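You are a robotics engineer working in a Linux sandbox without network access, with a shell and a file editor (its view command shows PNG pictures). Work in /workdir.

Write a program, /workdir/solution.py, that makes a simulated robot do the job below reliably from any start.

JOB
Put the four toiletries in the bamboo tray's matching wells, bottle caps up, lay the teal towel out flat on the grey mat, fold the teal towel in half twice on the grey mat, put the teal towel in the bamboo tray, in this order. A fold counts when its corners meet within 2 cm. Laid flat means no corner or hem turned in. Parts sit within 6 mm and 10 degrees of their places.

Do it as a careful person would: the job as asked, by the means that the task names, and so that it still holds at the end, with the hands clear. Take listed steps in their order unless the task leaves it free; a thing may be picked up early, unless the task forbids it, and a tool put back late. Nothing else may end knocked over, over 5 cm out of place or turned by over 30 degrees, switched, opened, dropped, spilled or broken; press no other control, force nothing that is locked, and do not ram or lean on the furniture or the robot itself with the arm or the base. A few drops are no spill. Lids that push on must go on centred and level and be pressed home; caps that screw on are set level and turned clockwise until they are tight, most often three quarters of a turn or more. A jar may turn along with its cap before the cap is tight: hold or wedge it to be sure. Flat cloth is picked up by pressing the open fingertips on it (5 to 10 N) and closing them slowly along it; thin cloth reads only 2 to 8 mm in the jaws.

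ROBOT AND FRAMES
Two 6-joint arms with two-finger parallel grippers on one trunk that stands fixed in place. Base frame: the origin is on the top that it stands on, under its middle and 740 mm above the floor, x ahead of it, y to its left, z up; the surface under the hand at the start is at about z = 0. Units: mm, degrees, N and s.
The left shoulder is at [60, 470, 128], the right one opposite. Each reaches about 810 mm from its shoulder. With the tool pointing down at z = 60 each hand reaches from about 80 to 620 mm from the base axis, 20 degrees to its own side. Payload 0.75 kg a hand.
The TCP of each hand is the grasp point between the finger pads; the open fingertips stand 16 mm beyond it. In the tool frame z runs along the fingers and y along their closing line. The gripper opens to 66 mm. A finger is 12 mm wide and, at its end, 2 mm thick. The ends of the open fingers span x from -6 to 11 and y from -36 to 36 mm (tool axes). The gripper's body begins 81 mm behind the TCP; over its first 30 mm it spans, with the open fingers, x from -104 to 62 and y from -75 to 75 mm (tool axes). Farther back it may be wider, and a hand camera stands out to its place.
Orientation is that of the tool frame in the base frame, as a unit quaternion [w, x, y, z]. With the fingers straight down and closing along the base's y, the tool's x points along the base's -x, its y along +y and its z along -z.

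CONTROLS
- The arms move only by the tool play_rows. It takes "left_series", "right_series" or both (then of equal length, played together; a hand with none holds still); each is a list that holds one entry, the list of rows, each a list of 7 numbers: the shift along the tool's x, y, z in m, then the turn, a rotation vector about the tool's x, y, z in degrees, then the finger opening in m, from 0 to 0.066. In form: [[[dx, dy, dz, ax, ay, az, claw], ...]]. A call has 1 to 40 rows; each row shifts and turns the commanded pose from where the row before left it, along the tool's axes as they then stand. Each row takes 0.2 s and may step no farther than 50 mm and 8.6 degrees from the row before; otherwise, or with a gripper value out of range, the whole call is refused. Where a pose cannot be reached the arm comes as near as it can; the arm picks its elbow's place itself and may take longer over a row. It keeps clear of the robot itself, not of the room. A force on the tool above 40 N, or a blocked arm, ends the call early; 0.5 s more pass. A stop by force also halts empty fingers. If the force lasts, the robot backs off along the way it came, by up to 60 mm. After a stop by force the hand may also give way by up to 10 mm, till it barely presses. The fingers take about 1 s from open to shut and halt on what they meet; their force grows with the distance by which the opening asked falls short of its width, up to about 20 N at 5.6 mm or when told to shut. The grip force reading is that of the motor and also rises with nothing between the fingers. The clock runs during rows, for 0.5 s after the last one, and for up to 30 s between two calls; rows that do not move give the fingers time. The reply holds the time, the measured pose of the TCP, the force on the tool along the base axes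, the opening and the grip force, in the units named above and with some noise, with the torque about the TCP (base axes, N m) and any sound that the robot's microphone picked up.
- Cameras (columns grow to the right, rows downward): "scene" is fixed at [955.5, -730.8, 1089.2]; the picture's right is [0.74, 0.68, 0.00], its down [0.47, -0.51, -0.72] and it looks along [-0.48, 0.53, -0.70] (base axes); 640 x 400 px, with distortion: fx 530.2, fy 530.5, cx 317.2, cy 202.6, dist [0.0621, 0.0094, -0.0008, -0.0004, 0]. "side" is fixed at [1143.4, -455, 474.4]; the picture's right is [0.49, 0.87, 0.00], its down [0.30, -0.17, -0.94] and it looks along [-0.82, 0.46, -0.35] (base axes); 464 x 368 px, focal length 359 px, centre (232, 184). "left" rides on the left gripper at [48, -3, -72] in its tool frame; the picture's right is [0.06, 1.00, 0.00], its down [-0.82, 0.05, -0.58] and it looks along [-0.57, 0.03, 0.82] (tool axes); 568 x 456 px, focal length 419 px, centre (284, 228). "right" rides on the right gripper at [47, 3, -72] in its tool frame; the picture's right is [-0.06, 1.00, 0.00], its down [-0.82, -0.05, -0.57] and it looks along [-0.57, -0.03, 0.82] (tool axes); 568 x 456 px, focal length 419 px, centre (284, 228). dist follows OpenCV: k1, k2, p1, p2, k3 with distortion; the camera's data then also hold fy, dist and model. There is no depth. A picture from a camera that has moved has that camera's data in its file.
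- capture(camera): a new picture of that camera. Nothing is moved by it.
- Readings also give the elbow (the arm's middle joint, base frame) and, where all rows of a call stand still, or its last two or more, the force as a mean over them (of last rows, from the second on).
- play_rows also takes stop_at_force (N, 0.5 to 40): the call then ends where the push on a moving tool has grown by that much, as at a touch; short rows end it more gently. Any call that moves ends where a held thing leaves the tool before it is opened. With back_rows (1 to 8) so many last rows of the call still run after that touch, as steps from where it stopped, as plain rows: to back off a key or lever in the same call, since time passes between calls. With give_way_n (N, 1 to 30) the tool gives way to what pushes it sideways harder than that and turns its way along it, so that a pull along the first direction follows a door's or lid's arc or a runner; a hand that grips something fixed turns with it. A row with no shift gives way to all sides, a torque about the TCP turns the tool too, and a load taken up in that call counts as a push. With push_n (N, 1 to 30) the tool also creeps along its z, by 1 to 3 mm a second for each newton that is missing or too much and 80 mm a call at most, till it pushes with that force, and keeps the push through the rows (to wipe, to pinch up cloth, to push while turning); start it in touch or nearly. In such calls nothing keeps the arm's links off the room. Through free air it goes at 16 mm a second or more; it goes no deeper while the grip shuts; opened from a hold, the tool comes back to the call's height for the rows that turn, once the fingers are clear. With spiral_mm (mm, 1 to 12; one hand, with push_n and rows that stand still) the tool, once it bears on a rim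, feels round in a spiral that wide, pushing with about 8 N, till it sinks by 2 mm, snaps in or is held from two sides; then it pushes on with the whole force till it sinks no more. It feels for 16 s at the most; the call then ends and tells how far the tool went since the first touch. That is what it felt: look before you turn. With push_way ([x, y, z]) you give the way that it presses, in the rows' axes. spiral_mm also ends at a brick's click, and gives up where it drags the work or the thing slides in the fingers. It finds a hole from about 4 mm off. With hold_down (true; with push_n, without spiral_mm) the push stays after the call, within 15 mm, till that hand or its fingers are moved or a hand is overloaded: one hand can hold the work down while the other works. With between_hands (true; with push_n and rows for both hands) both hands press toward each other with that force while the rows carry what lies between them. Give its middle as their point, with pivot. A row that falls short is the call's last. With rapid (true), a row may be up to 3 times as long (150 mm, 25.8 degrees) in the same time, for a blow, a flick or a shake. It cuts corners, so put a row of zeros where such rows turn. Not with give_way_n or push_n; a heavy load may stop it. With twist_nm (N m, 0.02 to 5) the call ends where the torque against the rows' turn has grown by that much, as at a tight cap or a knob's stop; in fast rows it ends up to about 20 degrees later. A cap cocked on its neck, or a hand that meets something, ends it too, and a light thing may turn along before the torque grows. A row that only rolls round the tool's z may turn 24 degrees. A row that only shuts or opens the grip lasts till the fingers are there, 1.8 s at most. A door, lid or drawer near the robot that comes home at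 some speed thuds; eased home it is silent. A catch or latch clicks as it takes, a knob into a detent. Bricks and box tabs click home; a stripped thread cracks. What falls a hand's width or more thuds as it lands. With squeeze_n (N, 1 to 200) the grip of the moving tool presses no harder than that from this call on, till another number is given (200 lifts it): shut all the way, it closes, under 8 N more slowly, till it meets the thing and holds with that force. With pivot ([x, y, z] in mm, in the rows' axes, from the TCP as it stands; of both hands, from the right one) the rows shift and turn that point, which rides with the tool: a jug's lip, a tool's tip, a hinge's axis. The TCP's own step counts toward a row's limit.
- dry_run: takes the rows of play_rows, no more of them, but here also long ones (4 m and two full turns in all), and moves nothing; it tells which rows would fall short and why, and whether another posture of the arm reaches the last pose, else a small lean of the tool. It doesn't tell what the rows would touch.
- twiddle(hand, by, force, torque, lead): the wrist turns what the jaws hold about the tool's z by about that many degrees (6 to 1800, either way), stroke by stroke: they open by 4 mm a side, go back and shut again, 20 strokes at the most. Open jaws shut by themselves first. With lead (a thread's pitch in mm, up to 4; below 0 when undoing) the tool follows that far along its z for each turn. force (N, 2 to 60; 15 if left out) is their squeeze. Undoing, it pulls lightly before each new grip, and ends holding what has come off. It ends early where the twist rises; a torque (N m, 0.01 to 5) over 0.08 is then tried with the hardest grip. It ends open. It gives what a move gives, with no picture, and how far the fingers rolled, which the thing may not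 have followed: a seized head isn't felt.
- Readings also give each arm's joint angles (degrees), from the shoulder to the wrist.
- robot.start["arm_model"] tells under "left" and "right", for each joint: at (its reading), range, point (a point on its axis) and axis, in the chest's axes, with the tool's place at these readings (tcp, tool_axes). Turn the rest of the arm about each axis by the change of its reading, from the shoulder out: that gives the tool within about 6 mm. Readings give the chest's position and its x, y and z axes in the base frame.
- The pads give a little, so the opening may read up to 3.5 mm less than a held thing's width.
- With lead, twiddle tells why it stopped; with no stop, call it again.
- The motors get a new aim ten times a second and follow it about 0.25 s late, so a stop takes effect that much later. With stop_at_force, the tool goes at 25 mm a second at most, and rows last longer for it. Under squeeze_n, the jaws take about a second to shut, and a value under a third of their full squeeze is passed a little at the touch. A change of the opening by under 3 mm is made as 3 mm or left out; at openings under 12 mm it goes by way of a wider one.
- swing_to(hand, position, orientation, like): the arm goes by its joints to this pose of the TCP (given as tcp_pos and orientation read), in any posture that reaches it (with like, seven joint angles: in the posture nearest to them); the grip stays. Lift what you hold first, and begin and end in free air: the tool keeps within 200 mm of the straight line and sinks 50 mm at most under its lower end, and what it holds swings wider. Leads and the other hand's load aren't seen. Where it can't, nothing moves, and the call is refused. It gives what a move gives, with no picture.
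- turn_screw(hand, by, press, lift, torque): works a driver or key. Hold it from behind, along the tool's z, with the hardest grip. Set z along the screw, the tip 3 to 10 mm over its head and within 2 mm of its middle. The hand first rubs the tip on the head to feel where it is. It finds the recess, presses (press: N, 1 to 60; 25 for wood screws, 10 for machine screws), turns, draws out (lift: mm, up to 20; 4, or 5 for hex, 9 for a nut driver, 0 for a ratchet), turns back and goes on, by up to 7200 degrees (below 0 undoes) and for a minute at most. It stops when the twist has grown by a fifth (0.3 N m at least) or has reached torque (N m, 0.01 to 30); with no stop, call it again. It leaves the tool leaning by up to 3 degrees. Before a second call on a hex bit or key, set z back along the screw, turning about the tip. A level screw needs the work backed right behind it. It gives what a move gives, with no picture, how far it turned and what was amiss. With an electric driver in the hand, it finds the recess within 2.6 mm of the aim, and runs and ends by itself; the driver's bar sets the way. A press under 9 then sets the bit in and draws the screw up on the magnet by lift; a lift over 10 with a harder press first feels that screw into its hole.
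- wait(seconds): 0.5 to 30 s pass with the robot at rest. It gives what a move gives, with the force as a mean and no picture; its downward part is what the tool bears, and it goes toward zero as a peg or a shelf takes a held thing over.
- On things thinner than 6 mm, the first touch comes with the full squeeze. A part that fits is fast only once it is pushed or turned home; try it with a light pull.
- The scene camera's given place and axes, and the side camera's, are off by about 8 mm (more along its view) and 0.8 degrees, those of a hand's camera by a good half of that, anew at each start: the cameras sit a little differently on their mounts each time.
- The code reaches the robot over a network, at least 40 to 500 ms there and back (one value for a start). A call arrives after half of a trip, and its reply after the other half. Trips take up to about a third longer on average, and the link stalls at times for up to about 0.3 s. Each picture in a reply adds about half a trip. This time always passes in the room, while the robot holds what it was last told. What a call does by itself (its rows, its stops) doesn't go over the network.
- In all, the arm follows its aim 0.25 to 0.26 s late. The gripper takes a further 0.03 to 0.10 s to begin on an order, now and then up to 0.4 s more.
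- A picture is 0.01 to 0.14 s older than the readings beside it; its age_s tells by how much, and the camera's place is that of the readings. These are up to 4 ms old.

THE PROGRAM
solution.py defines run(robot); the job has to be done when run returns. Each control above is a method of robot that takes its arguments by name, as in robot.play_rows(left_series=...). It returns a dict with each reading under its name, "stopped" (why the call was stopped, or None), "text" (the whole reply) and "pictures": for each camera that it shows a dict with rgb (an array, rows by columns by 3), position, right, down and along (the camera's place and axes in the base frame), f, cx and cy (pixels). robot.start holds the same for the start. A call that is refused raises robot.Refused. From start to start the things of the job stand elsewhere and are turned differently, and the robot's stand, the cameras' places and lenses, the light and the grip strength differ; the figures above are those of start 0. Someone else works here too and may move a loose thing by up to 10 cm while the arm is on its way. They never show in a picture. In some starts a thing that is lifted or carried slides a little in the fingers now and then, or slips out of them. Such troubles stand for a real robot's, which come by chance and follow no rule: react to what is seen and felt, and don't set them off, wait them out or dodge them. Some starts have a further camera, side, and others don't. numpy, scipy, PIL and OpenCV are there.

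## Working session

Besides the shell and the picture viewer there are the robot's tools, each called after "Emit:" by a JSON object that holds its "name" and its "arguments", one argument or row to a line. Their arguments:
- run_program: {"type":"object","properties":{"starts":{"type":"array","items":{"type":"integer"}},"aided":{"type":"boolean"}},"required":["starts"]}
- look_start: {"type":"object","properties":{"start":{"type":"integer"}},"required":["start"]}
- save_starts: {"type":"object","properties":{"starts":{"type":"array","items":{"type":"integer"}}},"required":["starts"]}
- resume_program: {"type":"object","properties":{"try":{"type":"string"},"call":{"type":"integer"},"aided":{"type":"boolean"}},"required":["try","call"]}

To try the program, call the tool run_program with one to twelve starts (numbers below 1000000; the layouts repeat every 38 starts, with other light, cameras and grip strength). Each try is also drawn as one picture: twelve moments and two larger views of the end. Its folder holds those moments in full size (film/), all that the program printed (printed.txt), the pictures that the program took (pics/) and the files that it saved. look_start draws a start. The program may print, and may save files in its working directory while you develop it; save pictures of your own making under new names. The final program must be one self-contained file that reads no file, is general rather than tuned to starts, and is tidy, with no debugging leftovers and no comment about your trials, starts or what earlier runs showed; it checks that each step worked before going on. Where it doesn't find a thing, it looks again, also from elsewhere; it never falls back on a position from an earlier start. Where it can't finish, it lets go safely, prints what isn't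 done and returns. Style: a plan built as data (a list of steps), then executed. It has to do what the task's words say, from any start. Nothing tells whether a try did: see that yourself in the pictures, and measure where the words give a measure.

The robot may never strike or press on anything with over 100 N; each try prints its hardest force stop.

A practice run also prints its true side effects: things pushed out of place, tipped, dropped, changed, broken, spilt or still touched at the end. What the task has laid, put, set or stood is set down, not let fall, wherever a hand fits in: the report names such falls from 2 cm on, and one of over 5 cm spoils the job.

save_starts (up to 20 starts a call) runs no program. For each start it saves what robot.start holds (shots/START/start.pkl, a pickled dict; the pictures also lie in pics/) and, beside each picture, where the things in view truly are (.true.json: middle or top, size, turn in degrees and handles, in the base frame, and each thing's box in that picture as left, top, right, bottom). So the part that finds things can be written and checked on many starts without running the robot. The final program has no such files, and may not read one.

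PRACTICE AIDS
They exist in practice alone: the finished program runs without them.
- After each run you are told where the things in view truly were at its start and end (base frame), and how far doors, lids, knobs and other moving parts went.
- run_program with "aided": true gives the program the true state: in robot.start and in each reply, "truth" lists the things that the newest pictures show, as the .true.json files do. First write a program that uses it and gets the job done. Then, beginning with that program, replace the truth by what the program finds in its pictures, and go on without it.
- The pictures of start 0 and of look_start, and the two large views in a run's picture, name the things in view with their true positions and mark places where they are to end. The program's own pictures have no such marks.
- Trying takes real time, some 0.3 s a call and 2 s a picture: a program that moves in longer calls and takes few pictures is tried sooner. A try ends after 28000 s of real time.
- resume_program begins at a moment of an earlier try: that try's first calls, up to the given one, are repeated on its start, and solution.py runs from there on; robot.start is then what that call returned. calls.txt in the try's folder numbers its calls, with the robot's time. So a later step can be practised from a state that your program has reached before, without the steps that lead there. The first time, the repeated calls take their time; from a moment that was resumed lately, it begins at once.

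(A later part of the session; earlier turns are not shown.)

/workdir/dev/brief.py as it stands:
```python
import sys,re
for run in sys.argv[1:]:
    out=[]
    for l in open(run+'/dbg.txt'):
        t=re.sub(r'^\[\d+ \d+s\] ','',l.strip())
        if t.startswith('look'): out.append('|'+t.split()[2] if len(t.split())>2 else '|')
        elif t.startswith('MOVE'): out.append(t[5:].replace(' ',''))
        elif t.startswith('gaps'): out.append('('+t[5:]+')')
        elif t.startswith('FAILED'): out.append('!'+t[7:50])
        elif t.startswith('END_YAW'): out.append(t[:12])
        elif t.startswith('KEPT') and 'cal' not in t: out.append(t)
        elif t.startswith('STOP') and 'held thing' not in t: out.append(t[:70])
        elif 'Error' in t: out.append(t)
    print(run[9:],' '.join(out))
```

```bash
cd /workdir && ls src dev && wc -l src/* && cat src/85_towel.py
```

```text
dev:
__pycache__
an1.py
an_edge.py
an_edge2.py
an_fric.py
an_k.py
brief.py
build.py
cal004.py
calls.py
chk_edge.py
chk_find.py
chk_moves.py
chk_things.py
chk_towel.py
chk_views.py
cl.py
exp_c1.py
exp_c2.py
exp_c3.py
exp_c4.py
exp_c5.py
exp_c6.py
exp_f1.py
exp_f2.py
exp_fric.py
exp_p1.py
exp_p2.py
exp_p3.py
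exp_t1.py
exp_t2.py
exp_w1.py
exp_w2.py
fake.py
fing.py
fing2.py
fing3.py
fitm.py
harness.py
kin.py
last.sh
looks.py
montage.py
mot.py
off.py
pick_views.py
pics.py
pinches.py
pnp.pkl
pnp.py
sag.py
sol.py
vis.py
ws.py

src:
10_head.py
20_arm.py
30_view.py
40_survey.py
50_things.py
55_see_things.py
60_toiletries.py
70_see_towel.py
80_cloth.py
85_towel.py
  108 src/10_head.py
  242 src/20_arm.py
  186 src/30_view.py
  149 src/40_survey.py
   98 src/50_things.py
  182 src/55_see_things.py
  368 src/60_toiletries.py
   98 src/70_see_towel.py
  197 src/80_cloth.py
  176 src/85_towel.py
 1804 total


# ---------------------------------------------------------------- laying out, folding and packing the towel

DRAW_OUT = [([265, 30, 470], 30), ([240, 110, 505], 30), ([277, -15, 395], 30), ([353, -265, 170], 15), ([385, -370, 62], 15), ([402, -425, 20], 15)]
FIRST_ARC = [(0.15, 65), (0.5, 95), (0.8, 65), (1, 22)]  # share of the way, height
SECOND_ARC = [(0.1, 80), (0.3, 135), (0.5, 150), (0.7, 125), (0.87, 75), (1, 30)]
INTO_BAY = [(100, -60, 290, 0), (118, 0, 220, 0), (112, 0, 178, 0), (-12, 0, 65, 15), (-58, 0, 32, 20)]  # from the bay's middle; tilt


class Towel:
    """Lays the towel out on the mat, folds it and puts it in the tray."""

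    def __init__(self, rig, survey):
        self.rig, self.survey, self.arms = rig, survey, rig.arms
        self.hands = Hands(rig, survey)
        self.last_spread = 0  # which way the last move spread the towel
        self.last_hold = None  # where the last move, if it drew the towel out, let go
        self.tried = []  # the moves that have failed since

    # ------------------------------------------------------------ looking

    def look(self, z=LAYER / 2):
        """The towel's outline, from the scene camera and from the free hands, which go to where they see it best."""
        try:
            points = Outline([self.rig.look("scene")], z, self.hands.things).points
        except Failed:
            points = carry(self.survey.mat, [[-140, -450, 0], [140, 400, 0]])
        x = np.clip(points[:, 0].min() - 20, 170, 330)
        ys = {"left": np.clip(points[:, 1].max() - 80, 100, 500), "right": np.clip(points[:, 1].min() + 80, -500, -160)}
        free = self.hands.free
        self.hands.travel({hand: self.arms[hand].leant([x, ys[hand], 250], pointing()) for hand in free}, {hand: OPEN for hand in free})
        outline = Outline([self.rig.look(camera) for camera in ["scene"] + free], z, self.hands.things)
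        note("look", truth_note(outline))
        return outline

    # ------------------------------------------------------------ laying it flat

    def is_flat(self, outline):
        corners, stray = outline.quad()
        sides = np.array([length(corners[k].point - corners[k - 1].point) for k in range(4)])
        note("flat?", sides, stray, [round(corner.angle) for corner in corners], np.array([corner.blunt for corner in corners]), outline.area / TOWEL_SIZE.prod()) if outline.area > 0.8 * TOWEL_SIZE.prod() else 0
        return (all(corner.square for corner in corners) and stray < 20 and outline.area > 0.95 * TOWEL_SIZE.prod()
                and np.all(np.abs(sides - np.tile(TOWEL_SIZE[::-1], 2)) < 14))

    def on_mat(self, outline):
        return np.all(np.abs(carry(inverse(self.survey.mat), outline.points)[:, :2]) < MAT_SIZE / 2)

    def lay_flat(self):
        """Looks and makes the most promising move that the hands can reach, until the towel lies flat on the mat."""
        for _ in range(16):
            outline = self.look()
            flat = self.is_flat(outline)
            if flat and self.on_mat(outline):
                return outline
            moves = itertools.chain(self.by_long_edge(outline, flat), self.by_diagonal(outline), self.by_corner(outline))
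            move = next((move for move in moves if self.untried(move) and self.hands.can_take(move.pinches)), None)
            if move is None:
                raise Failed("the towel is out of reach")
            note("MOVE", move.name)
            self.tried.append(move)
            self.hands.hang_and_lay(move)
            self.tried.clear()
            self.last_spread, self.last_hold = move.way, move.pinches["right"].later[-1][0] if len(move.pinches) == 1 else None
        raise Failed("the towel does not come to lie flat")

    def untried(self, move):
        """False if the same move has failed twice running."""
        return sum(move.pinches.keys() == other.pinches.keys() and all(length(pinch.point - other.pinches[hand].point) < 25 for hand, pinch in move.pinches.items())
                   for other in self.tried) < 2

    def by_long_edge(self, outline, flat):
        """Moves that hang the towel up by an uncovered long edge and spread it: away from the robot onto the mat (way 1), or toward it."""
        x, y = self.survey.mat_place[:2]
        end = x + TOWEL_SIZE[0] / 2 - CORNER_INSET / np.sqrt(2) - 10
        paths = {1: (y, [(end - 200, 290), (170, 290), (180, 255), (end - 60, 35), (end, 8)]),
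                 -1: (min(y, -20), [(420, 290), (520, 310), (520, 275), (290, 45), (230, 10)])}
        found = []
        for left, right in itertools.permutations([corner for corner in outline.corners(widest=120) if corner.angle < 120], 2):
            chord = left.point - right.point
            square = [corner.square and (corner.edges @ unit(way * chord)).max() > 0.88 for corner, way in ((left, -1), (right, 1))]
            side = int(np.sign(np.cross(chord, outline.middle - left.point)[2]))
            if not (375 < length(chord) < 435 and chord[1] > 0 and any(square)) or (side == self.last_spread and not flat):
                continue
            way = side if all(square) or self.last_spread < 0 else -1
            share = outline.edge_share(left.point, right.point)
            note("edge", left.point[:2], right.point[:2], square, side, share)
            if share > 0.72:
                apart = TOWEL_SIZE[1] - 2 - CORNER_INSET * (right.inward - left.inward) @ unit(chord)
                middle, path = paths[way]
                pinches = {hand: corner_pinch(corner, [([x, middle + SIDE[hand] * apart / 2, z], SIDE[hand] * (90 - 45 * side)) for x, z in path])
                           for hand, corner in zip(HANDS, (left, right))}
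                found.append((share + 0.3 * sum(square) + 0.1 * side - abs(length(chord) - TOWEL_SIZE[1]) / 100, Move(f"spread {way}", pinches, way)))
        return [move for _, move in sorted(found, key=lambda pair: -pair[0])]

    def by_diagonal(self, outline):
        """Moves that hang the towel up by two opposite corners, so that the other two come to lie free."""
        y = self.survey.mat_place[1] - 50
        pairs = itertools.permutations(outline.corners(), 2)
        for left, right in sorted(pairs, key=lambda pair: -length(pair[0].point - pair[1].point)):
            chord = left.point - right.point
            if length(chord) > 455 and chord[1] > 0 and (self.last_hold is not None or outline.area > 0.6 * TOWEL_SIZE.prod()):
                apart = min(length(chord), length(TOWEL_SIZE)) - CORNER_INSET * (right.inward - left.inward) @ unit(chord) - 4
                path = [(300, 300), (160, 300), (450, 40), (500, 12)]
                yield Move("diagonal", {hand: corner_pinch(corner, [([x, y + SIDE[hand] * apart / 2, z], SIDE[hand] * 90) for x, z in path])
                                        for hand, corner in zip(HANDS, (left, right))})

    def by_corner(self, outline):
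        """Moves that hang the towel from one corner and draw it out at full length, so that a true corner trails."""
        def promise(corner):
            if self.last_hold is not None:
                return length(corner.point - self.last_hold)
            return -abs(corner.angle - 85) - 3 * corner.blunt

        for corner in sorted(outline.corners(widest=160), key=promise, reverse=True):
            yield Move("draw", {"right": corner_pinch(corner, DRAW_OUT)})

    # ------------------------------------------------------------ folding and packing

    def arc(self, start, end, pinch, heights):
        """Stations over which a hem is turned over from start to end, with the fingers pointing ever more back at the fold."""
        across = np.cross(unit(at_height(end - start, 0)), UP)
        turned = wrapped(heading(across) - pinch.yaw)
        return [(at_height(start + share * (end - start), z), pinch.yaw + share * turned, pinch.tilt, -20 * share * across) for share, z in heights]

    def fold_along(self, outline):
        """Lays the far long edge on the near one, with a hand at either end."""
        near_right, far_right, far_left, near_left = (corner.point for corner in outline.quad()[0])
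        leftward = unit(far_left + near_left - far_right - near_right)
        inward = np.cross(UP, leftward)
        pinches = {}
        for hand, far, near in (("left", far_left, near_left), ("right", far_right, near_right)):
            aside = -SIDE[hand] * 20 * leftward
            pinch = pinches[hand] = hem_pinch(far + aside, inward, 1)
            pinch.later = self.arc(pinch.point, near + aside + 5 * leftward - (29 + 15) * inward, pinch, FIRST_ARC)
        self.hands.take(pinches)
        note("pinched", truth_now(self.rig))
        self.hands.lead({hand: pinch.later[:-1] for hand, pinch in pinches.items()}, speed=100)
        self.hands.lead({hand: pinch.later[-1:] for hand, pinch in pinches.items()}, speed=60)
        note("held", truth_now(self.rig))
        self.hands.let_go(HANDS, 40, 15 * inward)

    def fold_across(self, outline):
        """Draws the strip to the right, till its left end is within the right hand's reach, and lays its right end on that."""
        near_right, _, _, near_left = (corner.point for corner in outline.quad()[0])
        inward = unit(near_left - near_right)
        aside = 68 * np.cross(inward, UP)
        pinch = hem_pinch(near_right + aside, inward, 2)
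        drawn = max(20, near_left[1] - 60) * inward
        start = at_height(pinch.point - drawn, 25)
        pinch.later = self.arc(start, near_left - drawn + aside - 48 * inward, pinch, SECOND_ARC)
        self.hands.take({"right": pinch}, layers=2)
        self.hands.lead({"right": [(start, pinch.yaw, pinch.tilt)]}, speed=80)
        near_left = self.look(LAYER).quad()[0][3].point
        self.hands.travel({}, {})
        inward = unit(at_height(near_left + aside - start, 0))
        stations = self.arc(start, near_left + 68 * np.cross(inward, UP) - 35 * inward, pinch, SECOND_ARC)
        self.hands.lead({"right": stations[:-1]}, speed=100)
        self.hands.lead({"right": stations[-1:]}, speed=60)
        note("held", truth_now(self.rig))
        self.hands.let_go(["right"], 44, 18 * inward)

    def pack(self, outline):
        """Hangs the folded towel by its open end and lays it down in the tray's bay, the fold first."""
        near_right, far_right, far_left, near_left = (corner.point for corner in outline.quad()[0])
        inward = unit(near_right + far_right - near_left - far_left)
        pinch = hem_pinch(near_left + 68 * np.cross(UP, inward), inward, 4)
        bay, yaw = self.survey.tray @ pose(np.eye(3), at_height(TOWEL_BAY, 0)), self.survey.tray_place[2] - 90
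        pinch.later = [(pinch.point + 40 * inward + 110 * UP, pinch.yaw), (pinch.point + 90 * inward + 270 * UP, pinch.yaw)]
        pinch.later += [(carry(bay, [x, y, z]), yaw, tilt * along(yaw)) for x, y, z, tilt in INTO_BAY]
        self.hands.take({"left": pinch}, layers=4)
        self.hands.lead({"left": pinch.later[:4]}, speed=100)
        self.rig.robot.wait(seconds=0.5)
        self.hands.lead({"left": pinch.later[4:]}, speed=70)
        note("held", truth_now(self.rig))
        self.hands.let_go(["left"], 50, -15 * bay[:3, 0])
```

```bash
cd /workdir && cat src/80_cloth.py && cat src/70_see_towel.py
```

```text
# ---------------------------------------------------------------- handling cloth

PINCH_PUSH = 7.0
PINCH_BEARING = 9.0, 19.0  # as read, with the joints' friction
LEAST_GAP = 2.0
CORNER_INSET = 38.0
HEM_PINCHES = {1: (15, 44, 0, LEAST_GAP), 2: (17, 48, 7, 6.0), 4: (22, 60, 9, 12.0)}  # by layers: inset, opening, tilt, least gap
SIDE = {"left": 1, "right": -1}


@dataclass
class Pinch:
    """Where the fingertips come down, the heading across their closing line, and how wide they stand."""
    point: np.ndarray
    yaw: float
    opening: float
    tilt: tuple = (0.0, 0.0, 0.0)  # a rotation vector that sets one finger lower
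    play: tuple = (0,)  # by how much the yaw may be off
    later: list = ()  # stations that the hand has to take with this hold


def corner_pinch(corner, later=()):
    """A pinch across a corner's bisector; its yaw points out of the cloth."""
    return Pinch(corner.point + CORNER_INSET * corner.inward, heading(-corner.inward), 50.0, play=(0, -15, 15, -30, 30), later=later)


def hem_pinch(hem, inward, layers):
    """A pinch with one finger just outside a point on a hem, set a little lower, and the other on the cloth."""
    inset, opening, tilt, _ = HEM_PINCHES[layers]
    across = np.cross(inward, UP)
    return Pinch(hem + inset * inward + UP * layers, heading(across), opening, tilt * across)


@dataclass
class Move:
    """Pinches, each with its later stations; the towel hangs at rest at the second of these."""
    name: str
    pinches: dict
    way: int = 0


class Hands:
    """Pinches, carries and lets go of cloth. A station is (fingertips' position, yaw of the pinch[, tilt of the tool])."""

    def __init__(self, rig, survey):
        self.rig, self.survey, self.arms = rig, survey, rig.arms
        self.things = []
        self.holds = {}  # for each hand that holds cloth, how far the tool's yaw is from its pinch's
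        self.least_gap = LEAST_GAP

    @property
    def free(self):
        return [hand for hand in HANDS if hand not in self.holds]

    def tool_at(self, hand, station, offset):
        position, yaw, *tilt = station
        return self.arms[hand].leant(position, turn(np.sum(tilt + [np.zeros(3)], axis=0)) @ pointing(yaw + offset))

    def room(self, tool):
        """How far the hand's body is from the toiletries, the tray and the wall."""
        return clearance(carry(tool, BODY_POINTS), self.things, self.survey.tray)

    def best_hold(self, hand, pinch):
        """The tool's pose for a pinch and its yaw's offset: with a level closing line, and free to go on to the later stations."""
        arm, options = self.arms[hand], []
        for flip, play in itertools.product((0, 180), pinch.play):
            try:
                later = [self.tool_at(hand, station, flip + play) for station in pinch.later]
            except Failed:
                continue
            for lean in sorted(range(-36, 37, 6), key=abs):
                wanted = turn(pinch.tilt) @ pointing(pinch.yaw + flip + play, lean)
                try:
                    tool = arm.leant(pinch.point, wanted, most=8)
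                except Failed:
                    continue
                rolls = np.degrees([arm.solve(each)[5] for each in [tool] + later])
                room = min(self.room(each) for each in [tool] + later)
                if room > 2 and np.abs(np.diff(rolls)).max(initial=0) < 170:
                    cost = (0.3 * abs(lean) + 170 * abs(tool[2, 1] - wanted[2, 1]) + 0.3 * abs(play) + 0.03 * np.abs(rolls).max()
                            + max(0, np.abs(rolls).max() - 150) + max(0, 15 - room))
                    options.append((cost, tool, flip + play))
        if not options:
            raise Failed(f"the {hand} hand cannot take the towel at {pinch.point.round()}")
        return min(options, key=lambda option: option[0])[1:]

    def can_take(self, pinches):
        try:
            return self.rig.room_between({hand: self.arms[hand].solve(self.best_hold(hand, pinches[hand])[0] if hand in pinches else self.rest(hand))
                                          for hand in HANDS}) > 15
        except Failed:
            return False

    def rest(self, hand):
        """Where a hand keeps out of the other's way and out of the scene camera's view of the mat."""
        return self.arms[hand].leant([220, SIDE[hand] * 440, 220], pointing())

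    def move(self, ways, **options):
        stopped = self.rig.move(ways, **options)
        if stopped:
            raise Failed(stopped)

    def travel(self, goals, openings):
        """Takes the empty hands to poses or to their rest, over the towel and the toiletries."""
        ways = {}
        for hand in self.free:
            arm = self.arms[hand]
            goal = goals[hand] if hand in goals else self.rest(hand)
            ways[hand] = [arm.raised(tool, max(OVER_THINGS, (tool @ TIP)[2, 3])) for tool in (arm.pose, goal)] + [goal]
        self.move(ways, speed=230, openings=openings, rest=1)

    def take(self, pinches, layers=1):
        """Presses the open fingertips on the cloth, closes them slowly, lifts them a little and checks that they hold it."""
        holds = {hand: self.best_hold(hand, pinch) for hand, pinch in pinches.items()}
        tools = {hand: tool for hand, (tool, _) in holds.items()}
        note("pinch", *[f"{hand} {(tool @ TIP)[:3, 3].round()} {tool[:3, 2].round(2)} {holds[hand][1]}" for hand, tool in tools.items()])

        def over(height):
            return {hand: self.arms[hand].raised(tool, (tool @ TIP)[2, 3] + height) for hand, tool in tools.items()}

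        self.travel(over(40), {hand: pinch.opening for hand, pinch in pinches.items()})
        self.move(over(12), speed=80)
        self.holds.update({hand: offset for hand, (_, offset) in holds.items()})
        self.move(tools, speed=40, push=PINCH_PUSH, rest=1)
        note("pressed", *[self.arms[hand].pose[:3, 3] - tool[:3, 3] for hand, tool in tools.items()])
        for hand in tools:
            self.shut(hand)
        self.move(over(18), speed=60)
        note("gaps", *[self.arms[hand].gap for hand in tools])
        self.least_gap = HEM_PINCHES[layers][3]
        self.check_holds()

    def shut(self, hand):
        """Closes the fingers along the cloth, going on where its giving way ends a call early."""
        arm = self.arms[hand]
        for _ in range(5):
            for push in PINCH_PUSH * np.array([1, 1.6, 2.2]):
                if arm.gap < 14 or PINCH_BEARING[0] < arm.bearing < (PINCH_BEARING[1] if push == PINCH_PUSH else np.inf):
                    break
                self.rig.press([hand], push)
            note("shut", hand, arm.gap, arm.bearing)
            stopped = arm.opening > 16 and self.rig.grip({hand: 12}, (arm.opening - 12) / 40)
            if not (stopped or self.rig.grip({hand: 0})):
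                return
            arm.opening = min(OPEN, arm.gap)
        raise Failed("the fingers do not close on the towel")

    def check_holds(self):
        for hand in self.holds:
            if self.arms[hand].gap < self.least_gap:
                raise Failed(f"the {hand} hand has no hold on the towel")

    def lead(self, stations, speed=120.0):
        """Carries the cloth through stations, as many for each hand, and checks that it is still held."""
        self.move({hand: [self.tool_at(hand, station, self.holds[hand]) for station in way] for hand, way in stations.items()}, speed=speed, rest=1)
        self.check_holds()

    def hang_and_lay(self, move):
        self.take(move.pinches)
        ways = {}
        for hand, pinch in move.pinches.items():
            arm, (position, yaw) = self.arms[hand], pinch.later[0]
            roll = arm.solve(self.tool_at(hand, pinch.later[0], self.holds[hand]))[5] - arm.joints[5]
            turned = wrapped(yaw - pinch.yaw + arm.sense * np.degrees(roll)) - arm.sense * np.degrees(roll)  # the way that the wrist can go
            ways[hand] = [(at_height((pinch.point + position) / 2, 0.55 * position[2]), yaw - turned / 2)] + pinch.later[:2]
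        self.lead(ways, speed=150)
        self.rig.robot.wait(seconds=0.5)
        self.lead({hand: pinch.later[2:] for hand, pinch in move.pinches.items()})
        self.let_go(list(move.pinches))

    def let_go(self, hands, opening=40.0, away=(0.0, 0.0, 0.0)):
        """Opens the fingers, draws them out of the cloth and lifts them."""
        self.rig.grip({hand: opening for hand in hands}, 0.4)
        ways = {}
        for hand in hands:
            self.holds.pop(hand)
            arm = self.arms[hand]
            out = arm.raised(shifted(arm.pose, away), arm.tip[2, 3] + 35)
            ways[hand] = [out, arm.raised(out, max(OVER_THINGS, arm.tip[2, 3] + 50))]
        self.move(ways, speed=80)

    def put_down(self):
        """Lowers whatever the hands still hold onto the table, well clear of the tray, and lets go of it."""
        holding = [hand for hand in self.holds if self.arms[hand].gap >= LEAST_GAP and self.arms[hand].tip[2, 3] > 45]
        empty = [hand for hand in self.holds if hand not in holding]
        if empty:
            self.let_go(empty, OPEN)
        ways = {}
        for hand in holding:
            arm = self.arms[hand]
            spot = np.clip(arm.tip[:3, 3], [280, -450, 0], [460, self.survey.mat_place[1] + (60 if len(holding) == 1 else 180), 400])
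            ways[hand] = [arm.leant(at_height(spot, z), pointing(heading(-arm.pose[:3, 0]))) for z in (spot[2], 40)]
        if ways:
            self.rig.move(ways, speed=120)
            self.let_go(holding, OPEN)


# ---------------------------------------------------------------- the towel in pictures

TOWEL_SIZE = np.array([280.0, 410.0])
LAYER = 4.0
CELL = 2.0


@dataclass(eq=False)
class Corner:
    """A convex corner of an outline: where its two edges meet, their directions from there, and how far short the cloth ends."""
    point: np.ndarray
    edges: np.ndarray
    blunt: float

    @property
    def inward(self):
        return unit(self.edges.sum(axis=0))

    @property
    def angle(self):
        return np.degrees(np.arccos(np.clip(self.edges[0] @ self.edges[1], -1, 1)))

    @property
    def square(self):
        return 65 < self.angle < 115 and self.blunt < 8


class Outline:
    """The outline of the towel on a level, as far as all of some views agree on it."""

    def __init__(self, views, z=LAYER / 2, things=()):
        layers, self.shades = [], []
        for view in views:
            hidden = view.fingers | view.cover(view.limbs + [carry(thing.pose, thing.outline()) for thing in things])
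            teal = -view.red * (view.yellow < 0.1)
            layers.append(view.top_view(np.where(hidden & (teal < 0.45), np.nan, teal), *TABLE_AREA, CELL, z))
            if view.arm:
                self.shades.append((view, np.where(hidden, np.nan, np.log(view.light + 10))))
        teal = np.fmin.reduce(layers)
        nearest = ndimage.distance_transform_edt(np.isnan(teal), return_distances=False, return_indices=True)
        mask = cv2.morphologyEx((teal[tuple(nearest)] > 0.28).astype(np.uint8), cv2.MORPH_CLOSE, np.ones((3, 3)))
        ring = max(cv2.findContours(mask, cv2.RETR_EXTERNAL, cv2.CHAIN_APPROX_NONE)[0], key=cv2.contourArea, default=np.zeros((1, 1, 2), np.int32))
        self.area = cv2.contourArea(ring) * CELL ** 2
        if self.area < 4000:
            raise Failed("the towel is not in sight")
        cells = ndimage.gaussian_filter1d(ring[:, 0, ::-1].astype(float), 0.8, axis=0, mode="wrap")
        run = np.r_[0, np.cumsum(length(np.roll(cells, -1, axis=0) - cells))]
        cells = np.column_stack([np.interp(np.arange(0, run[-1]), run[:-1], column, period=run[-1]) for column in cells.T])
        self.points = np.column_stack([TABLE_AREA[0] + CELL * cells, np.zeros(len(cells))])
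        self.seen = sample(ndimage.binary_dilation(np.isnan(teal)) * 1.0, cells[:, ::-1]) < 0.5
        moments = cv2.moments(self.points[:, :2].astype(np.float32))
        self.middle = np.array([moments["m10"], moments["m01"], 0]) / moments["m00"]

    def depth(self, point):
        """How far inside the outline a point lies."""
        return cv2.pointPolygonTest(self.points[:, :2].astype(np.float32), (float(point[0]), float(point[1])), True)

    def corner_at(self, index, reach):
        """The corner that the outline makes within a reach to either side of one of its points."""
        sides = [self.points.take(index + way * np.arange(4, int(reach / CELL)), axis=0, mode="wrap") for way in (-1, 1)]
        edges = np.array([unit(np.polyfit(np.arange(len(side)), side, 1)[0]) for side in sides])
        middles = [side.mean(axis=0) for side in sides]
        point = middles[0] + edges[0] * np.linalg.lstsq((edges * [[1], [-1]]).T, middles[1] - middles[0], rcond=0.05)[0][0]
        blunt = max(0.0, -self.depth(point))
        return Corner(point if blunt < 6 else self.points[index], edges, blunt)

    def corners(self, reach=45.0, widest=130.0):
        """All corners that were in sight, the sharpest first."""
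        span = int(0.6 * reach / CELL)
        before, after = (unit(np.roll(self.points, way * span, axis=0) - self.points) for way in (1, -1))
        angles = np.degrees(np.arctan2(np.cross(after, before)[:, 2], np.sum(before * after, axis=1))) % 360
        peaks = np.flatnonzero((angles == ndimage.minimum_filter1d(angles, 2 * span + 1, mode="wrap")) & (angles < widest) & self.seen)
        return sorted((self.corner_at(index, reach) for index in peaks), key=lambda corner: corner.angle)

    def quad(self):
        """The near right, far right, far left and near left corner, if it is four-sided; also how far it strays from their sides."""
        box = cv2.boxPoints(cv2.minAreaRect(self.points[:, :2].astype(np.float32)))
        box = sorted(box, key=lambda point: heading(point - box.mean(axis=0)))
        corners = [self.corner_at(np.argmin(length(self.points[:, :2] - point)), 60) for point in box]
        polygon = np.float32([corner.point[:2] for corner in corners])
        return corners, max(abs(cv2.pointPolygonTest(polygon, point[:2].tolist(), True)) for point in self.points[self.seen])

    def edge_share(self, a, b):
        """Along how much of the way between two points an edge shows: the outline, or the shadow that a layer casts on the next."""
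        ahead, aside = np.meshgrid(np.arange(25, length(b - a) - 25, 3.0), np.arange(-36, 36.5, 1.0), indexing="ij")
        strip = a + ahead[..., None] * unit(b - a) + aside[..., None] * np.cross(UP, unit(b - a))
        strength = np.exp(-(KDTree(self.points).query(strip)[0] / 4) ** 2)
        for view, shade in self.shades:
            pixels = view.project(strip + UP * 2 * LAYER)
            band = np.where(view.inside(pixels), sample(shade, pixels), np.nan)
            dip = np.minimum(np.roll(band, 5, axis=1), np.roll(band, -5, axis=1)) - band
            strength = np.fmax(strength, np.clip(dip / 0.08, 0, 1))
        best = np.where(np.abs(aside[0]) < 14, 0.0, -np.inf)
        for row in strength:
            best = ndimage.maximum_filter1d(best, 3) + row
        return best[np.abs(aside[0]) < 14].max() / len(strength)
```

```bash
cd /workdir && python3 dev/brief.py runs/027_* 2>&1 | cut -c1-220
```

```text
start10 |0.31 draw (13.3) |0.43 diagonal (4.3 4.6) |0.58 spread-1 (4.3 2.6) |0.49 draw (3.8) |0.5 diagonal (4.6 4.1) |0.56
start11 |0.31 draw (4.1) |0.53 diagonal (3.7 5.9) |0.55 draw (4.8) |0.44 diagonal (4.8 6.3) |0.36
start13 |0.33 draw (12.2) |0.45 spread-1 (3.7 9.9) |0.53 spread1 (3.2 4.2) |0.9 spread-1 (4.4 4.2) |0.92
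start14 |0.33 draw (4.2) |0.47 spread-1 (3.5 7.0) |0.96 spread1 (4.5 3.2) |0.9 spread-1 (3.8 4.8) |0.93 spread1 (4.2 3.8) |0.93
start15 |0.32 draw (4.0) |0.49 spread-1 (4.7 4.7) |0.75 draw (5.0) |0.47 draw (4.9) |0.48 spread1 (4.0 4.5) |0.81
start17 |0.36 draw (4.2) |0.43 spread-1 (4.4 4.7) |0.44 spread1 !stopped in row 3 (left hand): the held thin |0.44 spread1 !stopped in row 3 (left hand): the held thin |0.44 draw (4.4) |0.45 draw (3.6) |0.62
start2 |0.35 draw (4.1) |0.5 spread-1 (3.2 10.9) |0.79 diagonal (4.5 6.7) |0.47 spread-1 (3.6 7.1) |0.85 diagonal (4.2 6.2) |0.55
start24 |0.33 draw (4.1) |0.59 spread1 (6.8 6.5) |0.87 diagonal (4.8 4.1) |0.56 spread-1 (4.4 4.4) |0.86 diagonal (7.1 4.1) |0.56
start28 |0.33 draw (3.9) |0.46 diagonal (4.2 3.9) |0.56 spread-1 (3.9 7.0) |0.71 draw (4.5) |0.46 draw (8.7) |0.37
start3 |0.34 draw (4.2) |0.48 spread-1 (6.4 5.1) |0.41 draw (12.2) |0.55 spread1 (7.7 4.2) |0.51 draw (8.0) |0.4
start6 |0.33 draw (10.9) |0.45 draw (3.6) |0.4 diagonal (3.4 4.9) |0.47 draw (4.4) |0.45 diagonal (4.4 4.2) |0.57
start9 |0.3 draw (10.6) |0.34 spread-1 (0.0 8.6) !the left hand has no hold on the towel |0.34 spread-1 !stopped in row 3 (left hand): the held thin |0.33 draw (4.5) |0.4 draw (4.5) |0.53
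```

```bash
cd /workdir && cat dev/looks.py && python3 dev/looks.py 0:7 7 runs/027_start13 runs/027_start14 runs/027_start2 runs/027_start24 runs/027_start15 runs/027_start28
```

```text
import sys; sys.path.insert(0,'/workdir/dev')
from chk_towel import *
def looks(run,first=22):
    out=[]
    for G in groups(run,first):
        if len(G)<2 or not any(v[1].camera=='scene' for v in G): continue
        vs=sorted([v[1] for v in G],key=lambda v:v.camera!='scene'); t=[towel_of(v[2]) for v in G if towel_of(v[2])]; t=t[0] if t else None
        try: o=Outline(vs)
        except Failed: o=None
        out.append((G[0][0],vs,o,t))
    return out
if __name__=='__main__':
    sel=sys.argv[1]; ims=[]; cols=int(sys.argv[2])
    for run in sys.argv[3:]:
        L=eval(f'looks(run)[{sel}]')
        ims+=[top(vs,o,t,f"{run[9:]} {i} {t and t['lies_open']}",lo=np.array([130,-570]),hi=np.array([630,270]),step=2.5) for i,vs,o,t in L]
    save('/workdir/view/a.png',mont(ims,cols,1.0))
```

View /workdir/view/a.png

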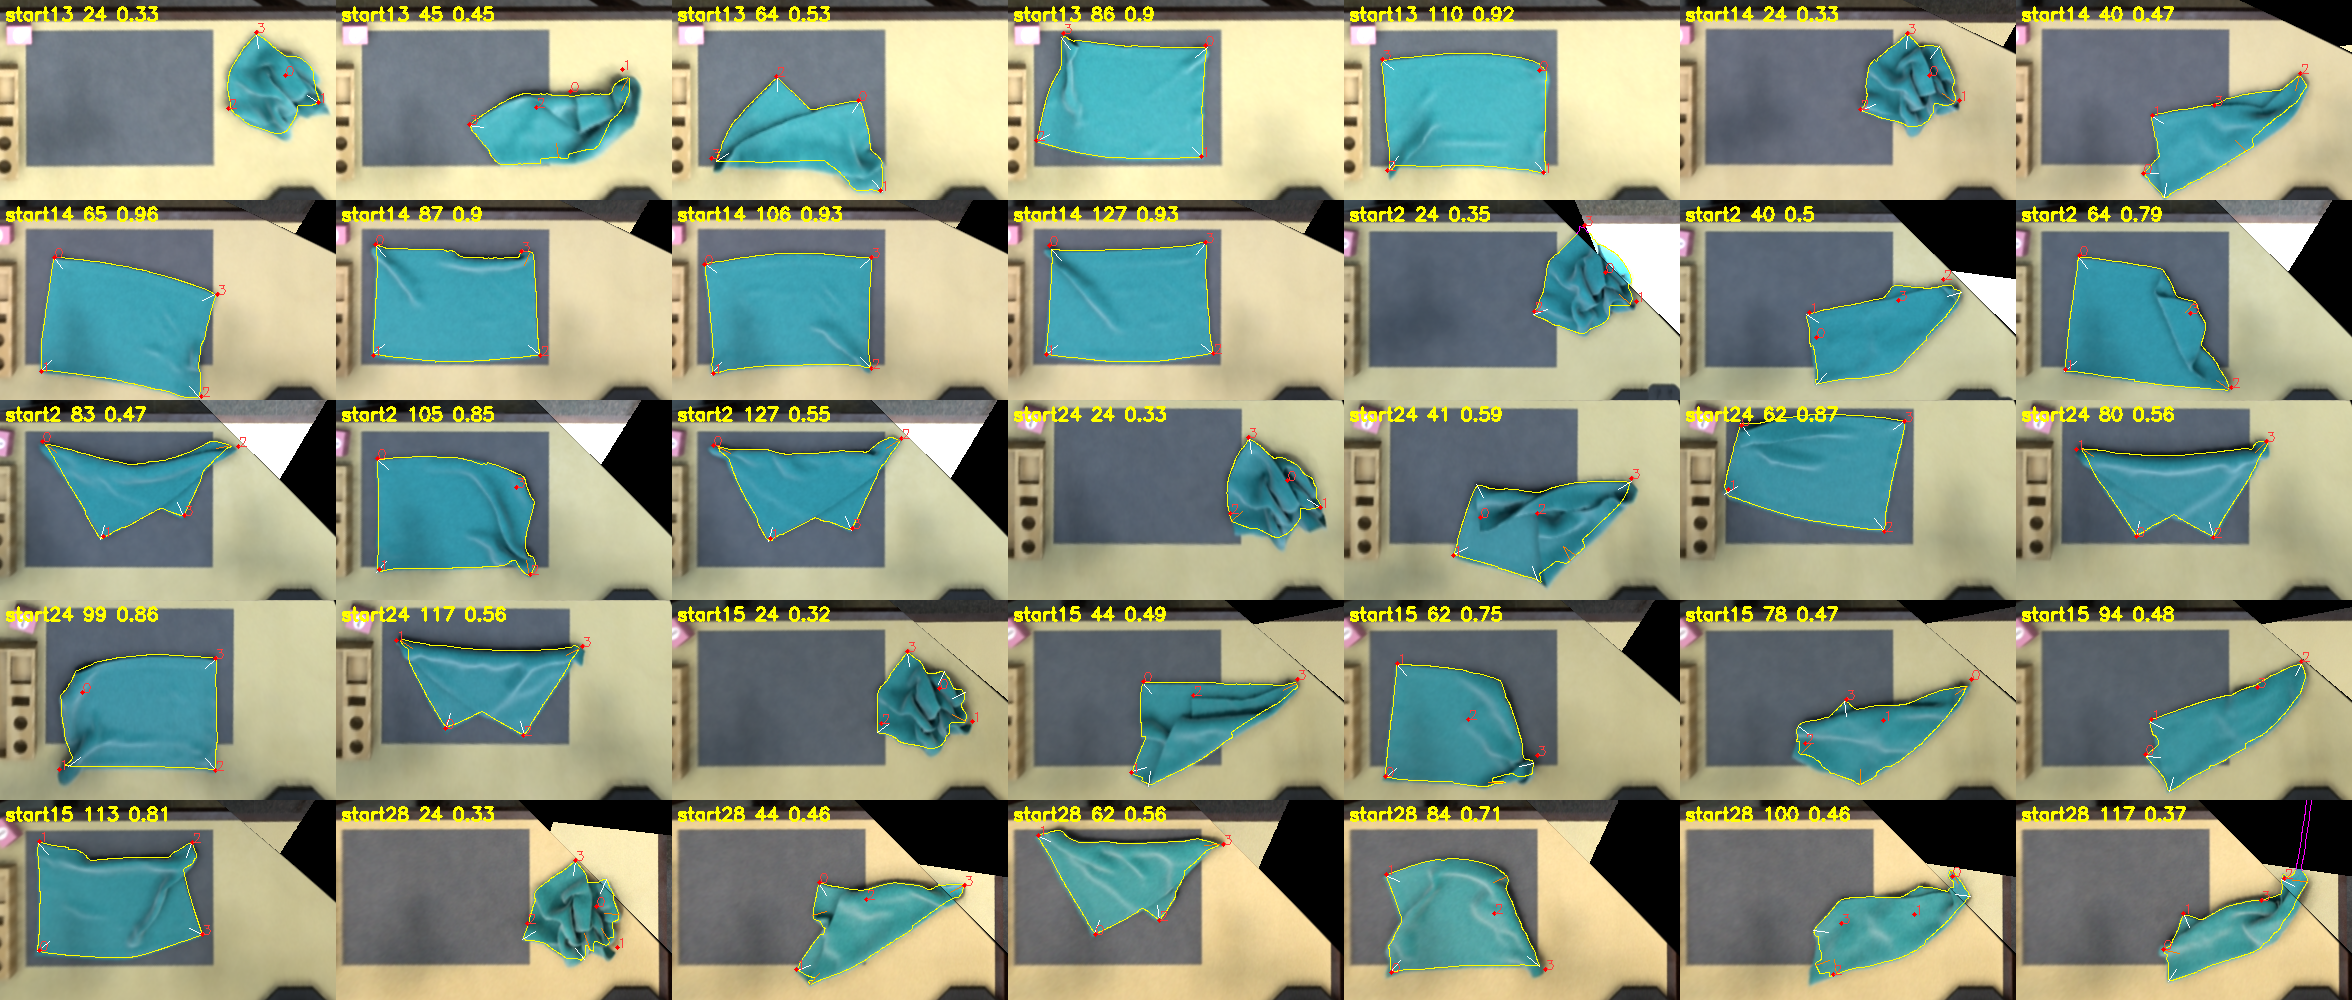

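```bash
cd /workdir && python3 dev/looks.py 0:7 7 runs/027_start3 runs/027_start6 runs/027_start9 runs/027_start10 runs/027_start11 runs/027_start17; ls runs/027_start14/film; grep -h "flat?" runs/027_start14/dbg.txt runs/027_start13/dbg.txt; python3 - <<'E'
import pickle,json,glob
f=sorted(glob.glob('/workdir/runs/027_start14/pics/*'))[-6:]
print(f)
E
tail -30 runs/027_start14/printed.txt | cut -c1-400; cat dev/harness.py
```

```text
00_0s.png
01_22s.png
02_43s.png
03_66s.png
04_81s.png
05_106s.png
06_121s.png
07_156s.png
08_177s.png
09_203s.png
10_243s.png
11_253s.png
[67 121s] flat? [403.1 265.5 416.3 284.6] 18.27 [84, 95, 92, 95] [5.  4.6 2.7 0.4] 0.99
[89 166s] flat? [416.1 248.6 394.6 269.4] 19.51 [92, 69, 81, 95] [1.  9.8 0.6 0.2] 0.93
[108 206s] flat? [398.3 274.5 418.7 276.1] 18.96 [75, 90, 90, 73] [2.7 3.9 2.7 4.8] 0.96
[129 252s] flat? [416.6 274.6 384.6 262.8] 19.94 [91, 74, 88, 91] [2.2 6.4 0.  1.3] 0.95
[88 177s] flat? [417.4 275.6 365.1 269.8] 22.01 [90, 83, 75, 93] [2.3 2.4 5.6 1.6] 0.93
[112 217s] flat? [390.9 273.3 393.6 269.6] 22.61 [77, 117, 91, 82] [3.8 7.2 3.8 0. ] 0.96
['/workdir/runs/027_start14/pics/151_scene.json', '/workdir/runs/027_start14/pics/151_scene.png', '/workdir/runs/027_start14/pics/152_left.json', '/workdir/runs/027_start14/pics/152_left.png', '/workdir/runs/027_start14/pics/153_right.json', '/workdir/runs/027_start14/pics/153_right.png']
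import pickle as _pk, time as _tm, traceback as _tb
np.set_printoptions(precision=1,suppress=True,linewidth=200)
class Spy:
    def __init__(s,robot):
        s._r=robot; s.start=s.start0=robot.start; s.Refused=robot.Refused; s.n=0; s.truth=robot.start.get('truth'); s.t=0; s.t0=_tm.time()
        s.f=open('log.pkl','wb'); _pk.dump(('start',{},robot.start),s.f); s.dbg=open('dbg.txt','w'); s.rig=None
        globals()['SPY']=s
    def __getattr__(s,name):
        fn=getattr(s._r,name)
        def call(**kw):
            r=fn(**kw); s.n+=1; s.t=r.get('time_s',s.t); s.last=r
            if r.get('truth'): s.truth=r['truth']
            d={k:v for k,v in r.items() if k!='text'}
            if s.rig: d['state']=dict(errors={h:a.errors.copy() for h,a in s.rig.arms.items()},scene=s.rig.scene_error.copy(),cmd={h:a.command.copy() for h,a in s.rig.arms.items()})
            _pk.dump((name,kw,d),s.f); s.f.flush()
            if r['stopped']: dbg('STOP',r['stopped'])
            for k in r:
                if 'short' in k: dbg('SHORT',k,r[k])
            return r
        return call
    def thing(s,name): return [t for t in s.truth if t['name']==name]
def dbg(*a):
    print(f'[{SPY.n} {SPY.t:.0f}s]',*a,file=SPY.dbg,flush=True)
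def readlog(d):
    out=[]
    with open(d+'/log.pkl','rb') as f:
        while True:
            try: out.append(_pk.load(f))
            except EOFError: return out
def tw():
    t=SPY.thing('teal towel')
    return t[0] if t else None
def twc():
    t=tw(); return np.array(t['own_corners']) if t else None
def snap(g,cams=('scene',),note=''):
    vs=[g.look(c) for c in cams]; t=tw()
    dbg(note,'corners',t and t['own_corners'],'open',t and t.get('lies_open'),'top',t and t['top_z'])
    return vs
def st(g,h,note=''):
    a=g.arms[h]; r=SPY.last
    dbg(note,h,a.pose[:3,3],'gap',a.gap,'F',r.get(h+'_wrist_force'),'grip',r.get(h+'_grip_force'))
def keep(g,sv,name='state.pkl',**more):
    _pk.dump(dict(n=SPY.n,start=SPY.start0,errors={h:a.errors for h,a in g.arms.items()},scene=g.scene_error,cmd={h:a.command for h,a in g.arms.items()},opening={h:a.opening for h,a in g.arms.items()},mat=sv.mat_place,tray=sv.tray_place,more=more),open(name,'wb'))
    dbg('KEPT',name,'call',SPY.n)
class _R: pass
def restore(robot,path):
    d=_pk.load(open(path,'rb')); f=_R(); f.start=d['start']; g=Rig(f); g.robot=robot; robot.rig=g; robot.start0=d['start']; robot.n=d['n']
    for h,a in g.arms.items(): a.errors=d['errors'][h]; a.command=d['cmd'][h]; a.opening=d['opening'][h]
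    g.scene_error=d['scene']; g.take(robot.wait(seconds=0.5))
    sv=Survey.__new__(Survey); sv.rig=g; sv.views=[]; sv.mat_place=d['mat']; sv.tray_place=d['tray']
    return g,sv,d['more']

def note(*a):
    dbg(*[round(float(x),2) if isinstance(x,(float,np.floating)) else x for x in a])
def truth_note(o):
    t=tw()
    if not t: return ''
    return f"open {t['lies_open']} top {t['top_z']} own {np.array(t['own_corners']).astype(int).tolist()} seen {[(*c.point[:2].round().astype(int).tolist(),round(c.angle)) for c in o.corners()]}"
def truth_now(g):
    g.look('scene'); t=tw()
    return t and np.array(t['own_corners']).astype(int).tolist()
def quad_note(o):
    cs,stray=o.quad(); P=np.array([c.point[:2] for c in cs]); C=twc()
    d=np.linalg.norm(C[:,None,:2]-C[None,:,:2],axis=2)
    dbg('QUAD',P.round().astype(int).tolist(),'sides',length(P-np.roll(P,1,axis=0)),'ang',[round(c.angle) for c in cs],'stray',round(stray,1),'pairs',d[np.triu_indices(4,1)].round().astype(int).tolist())
```

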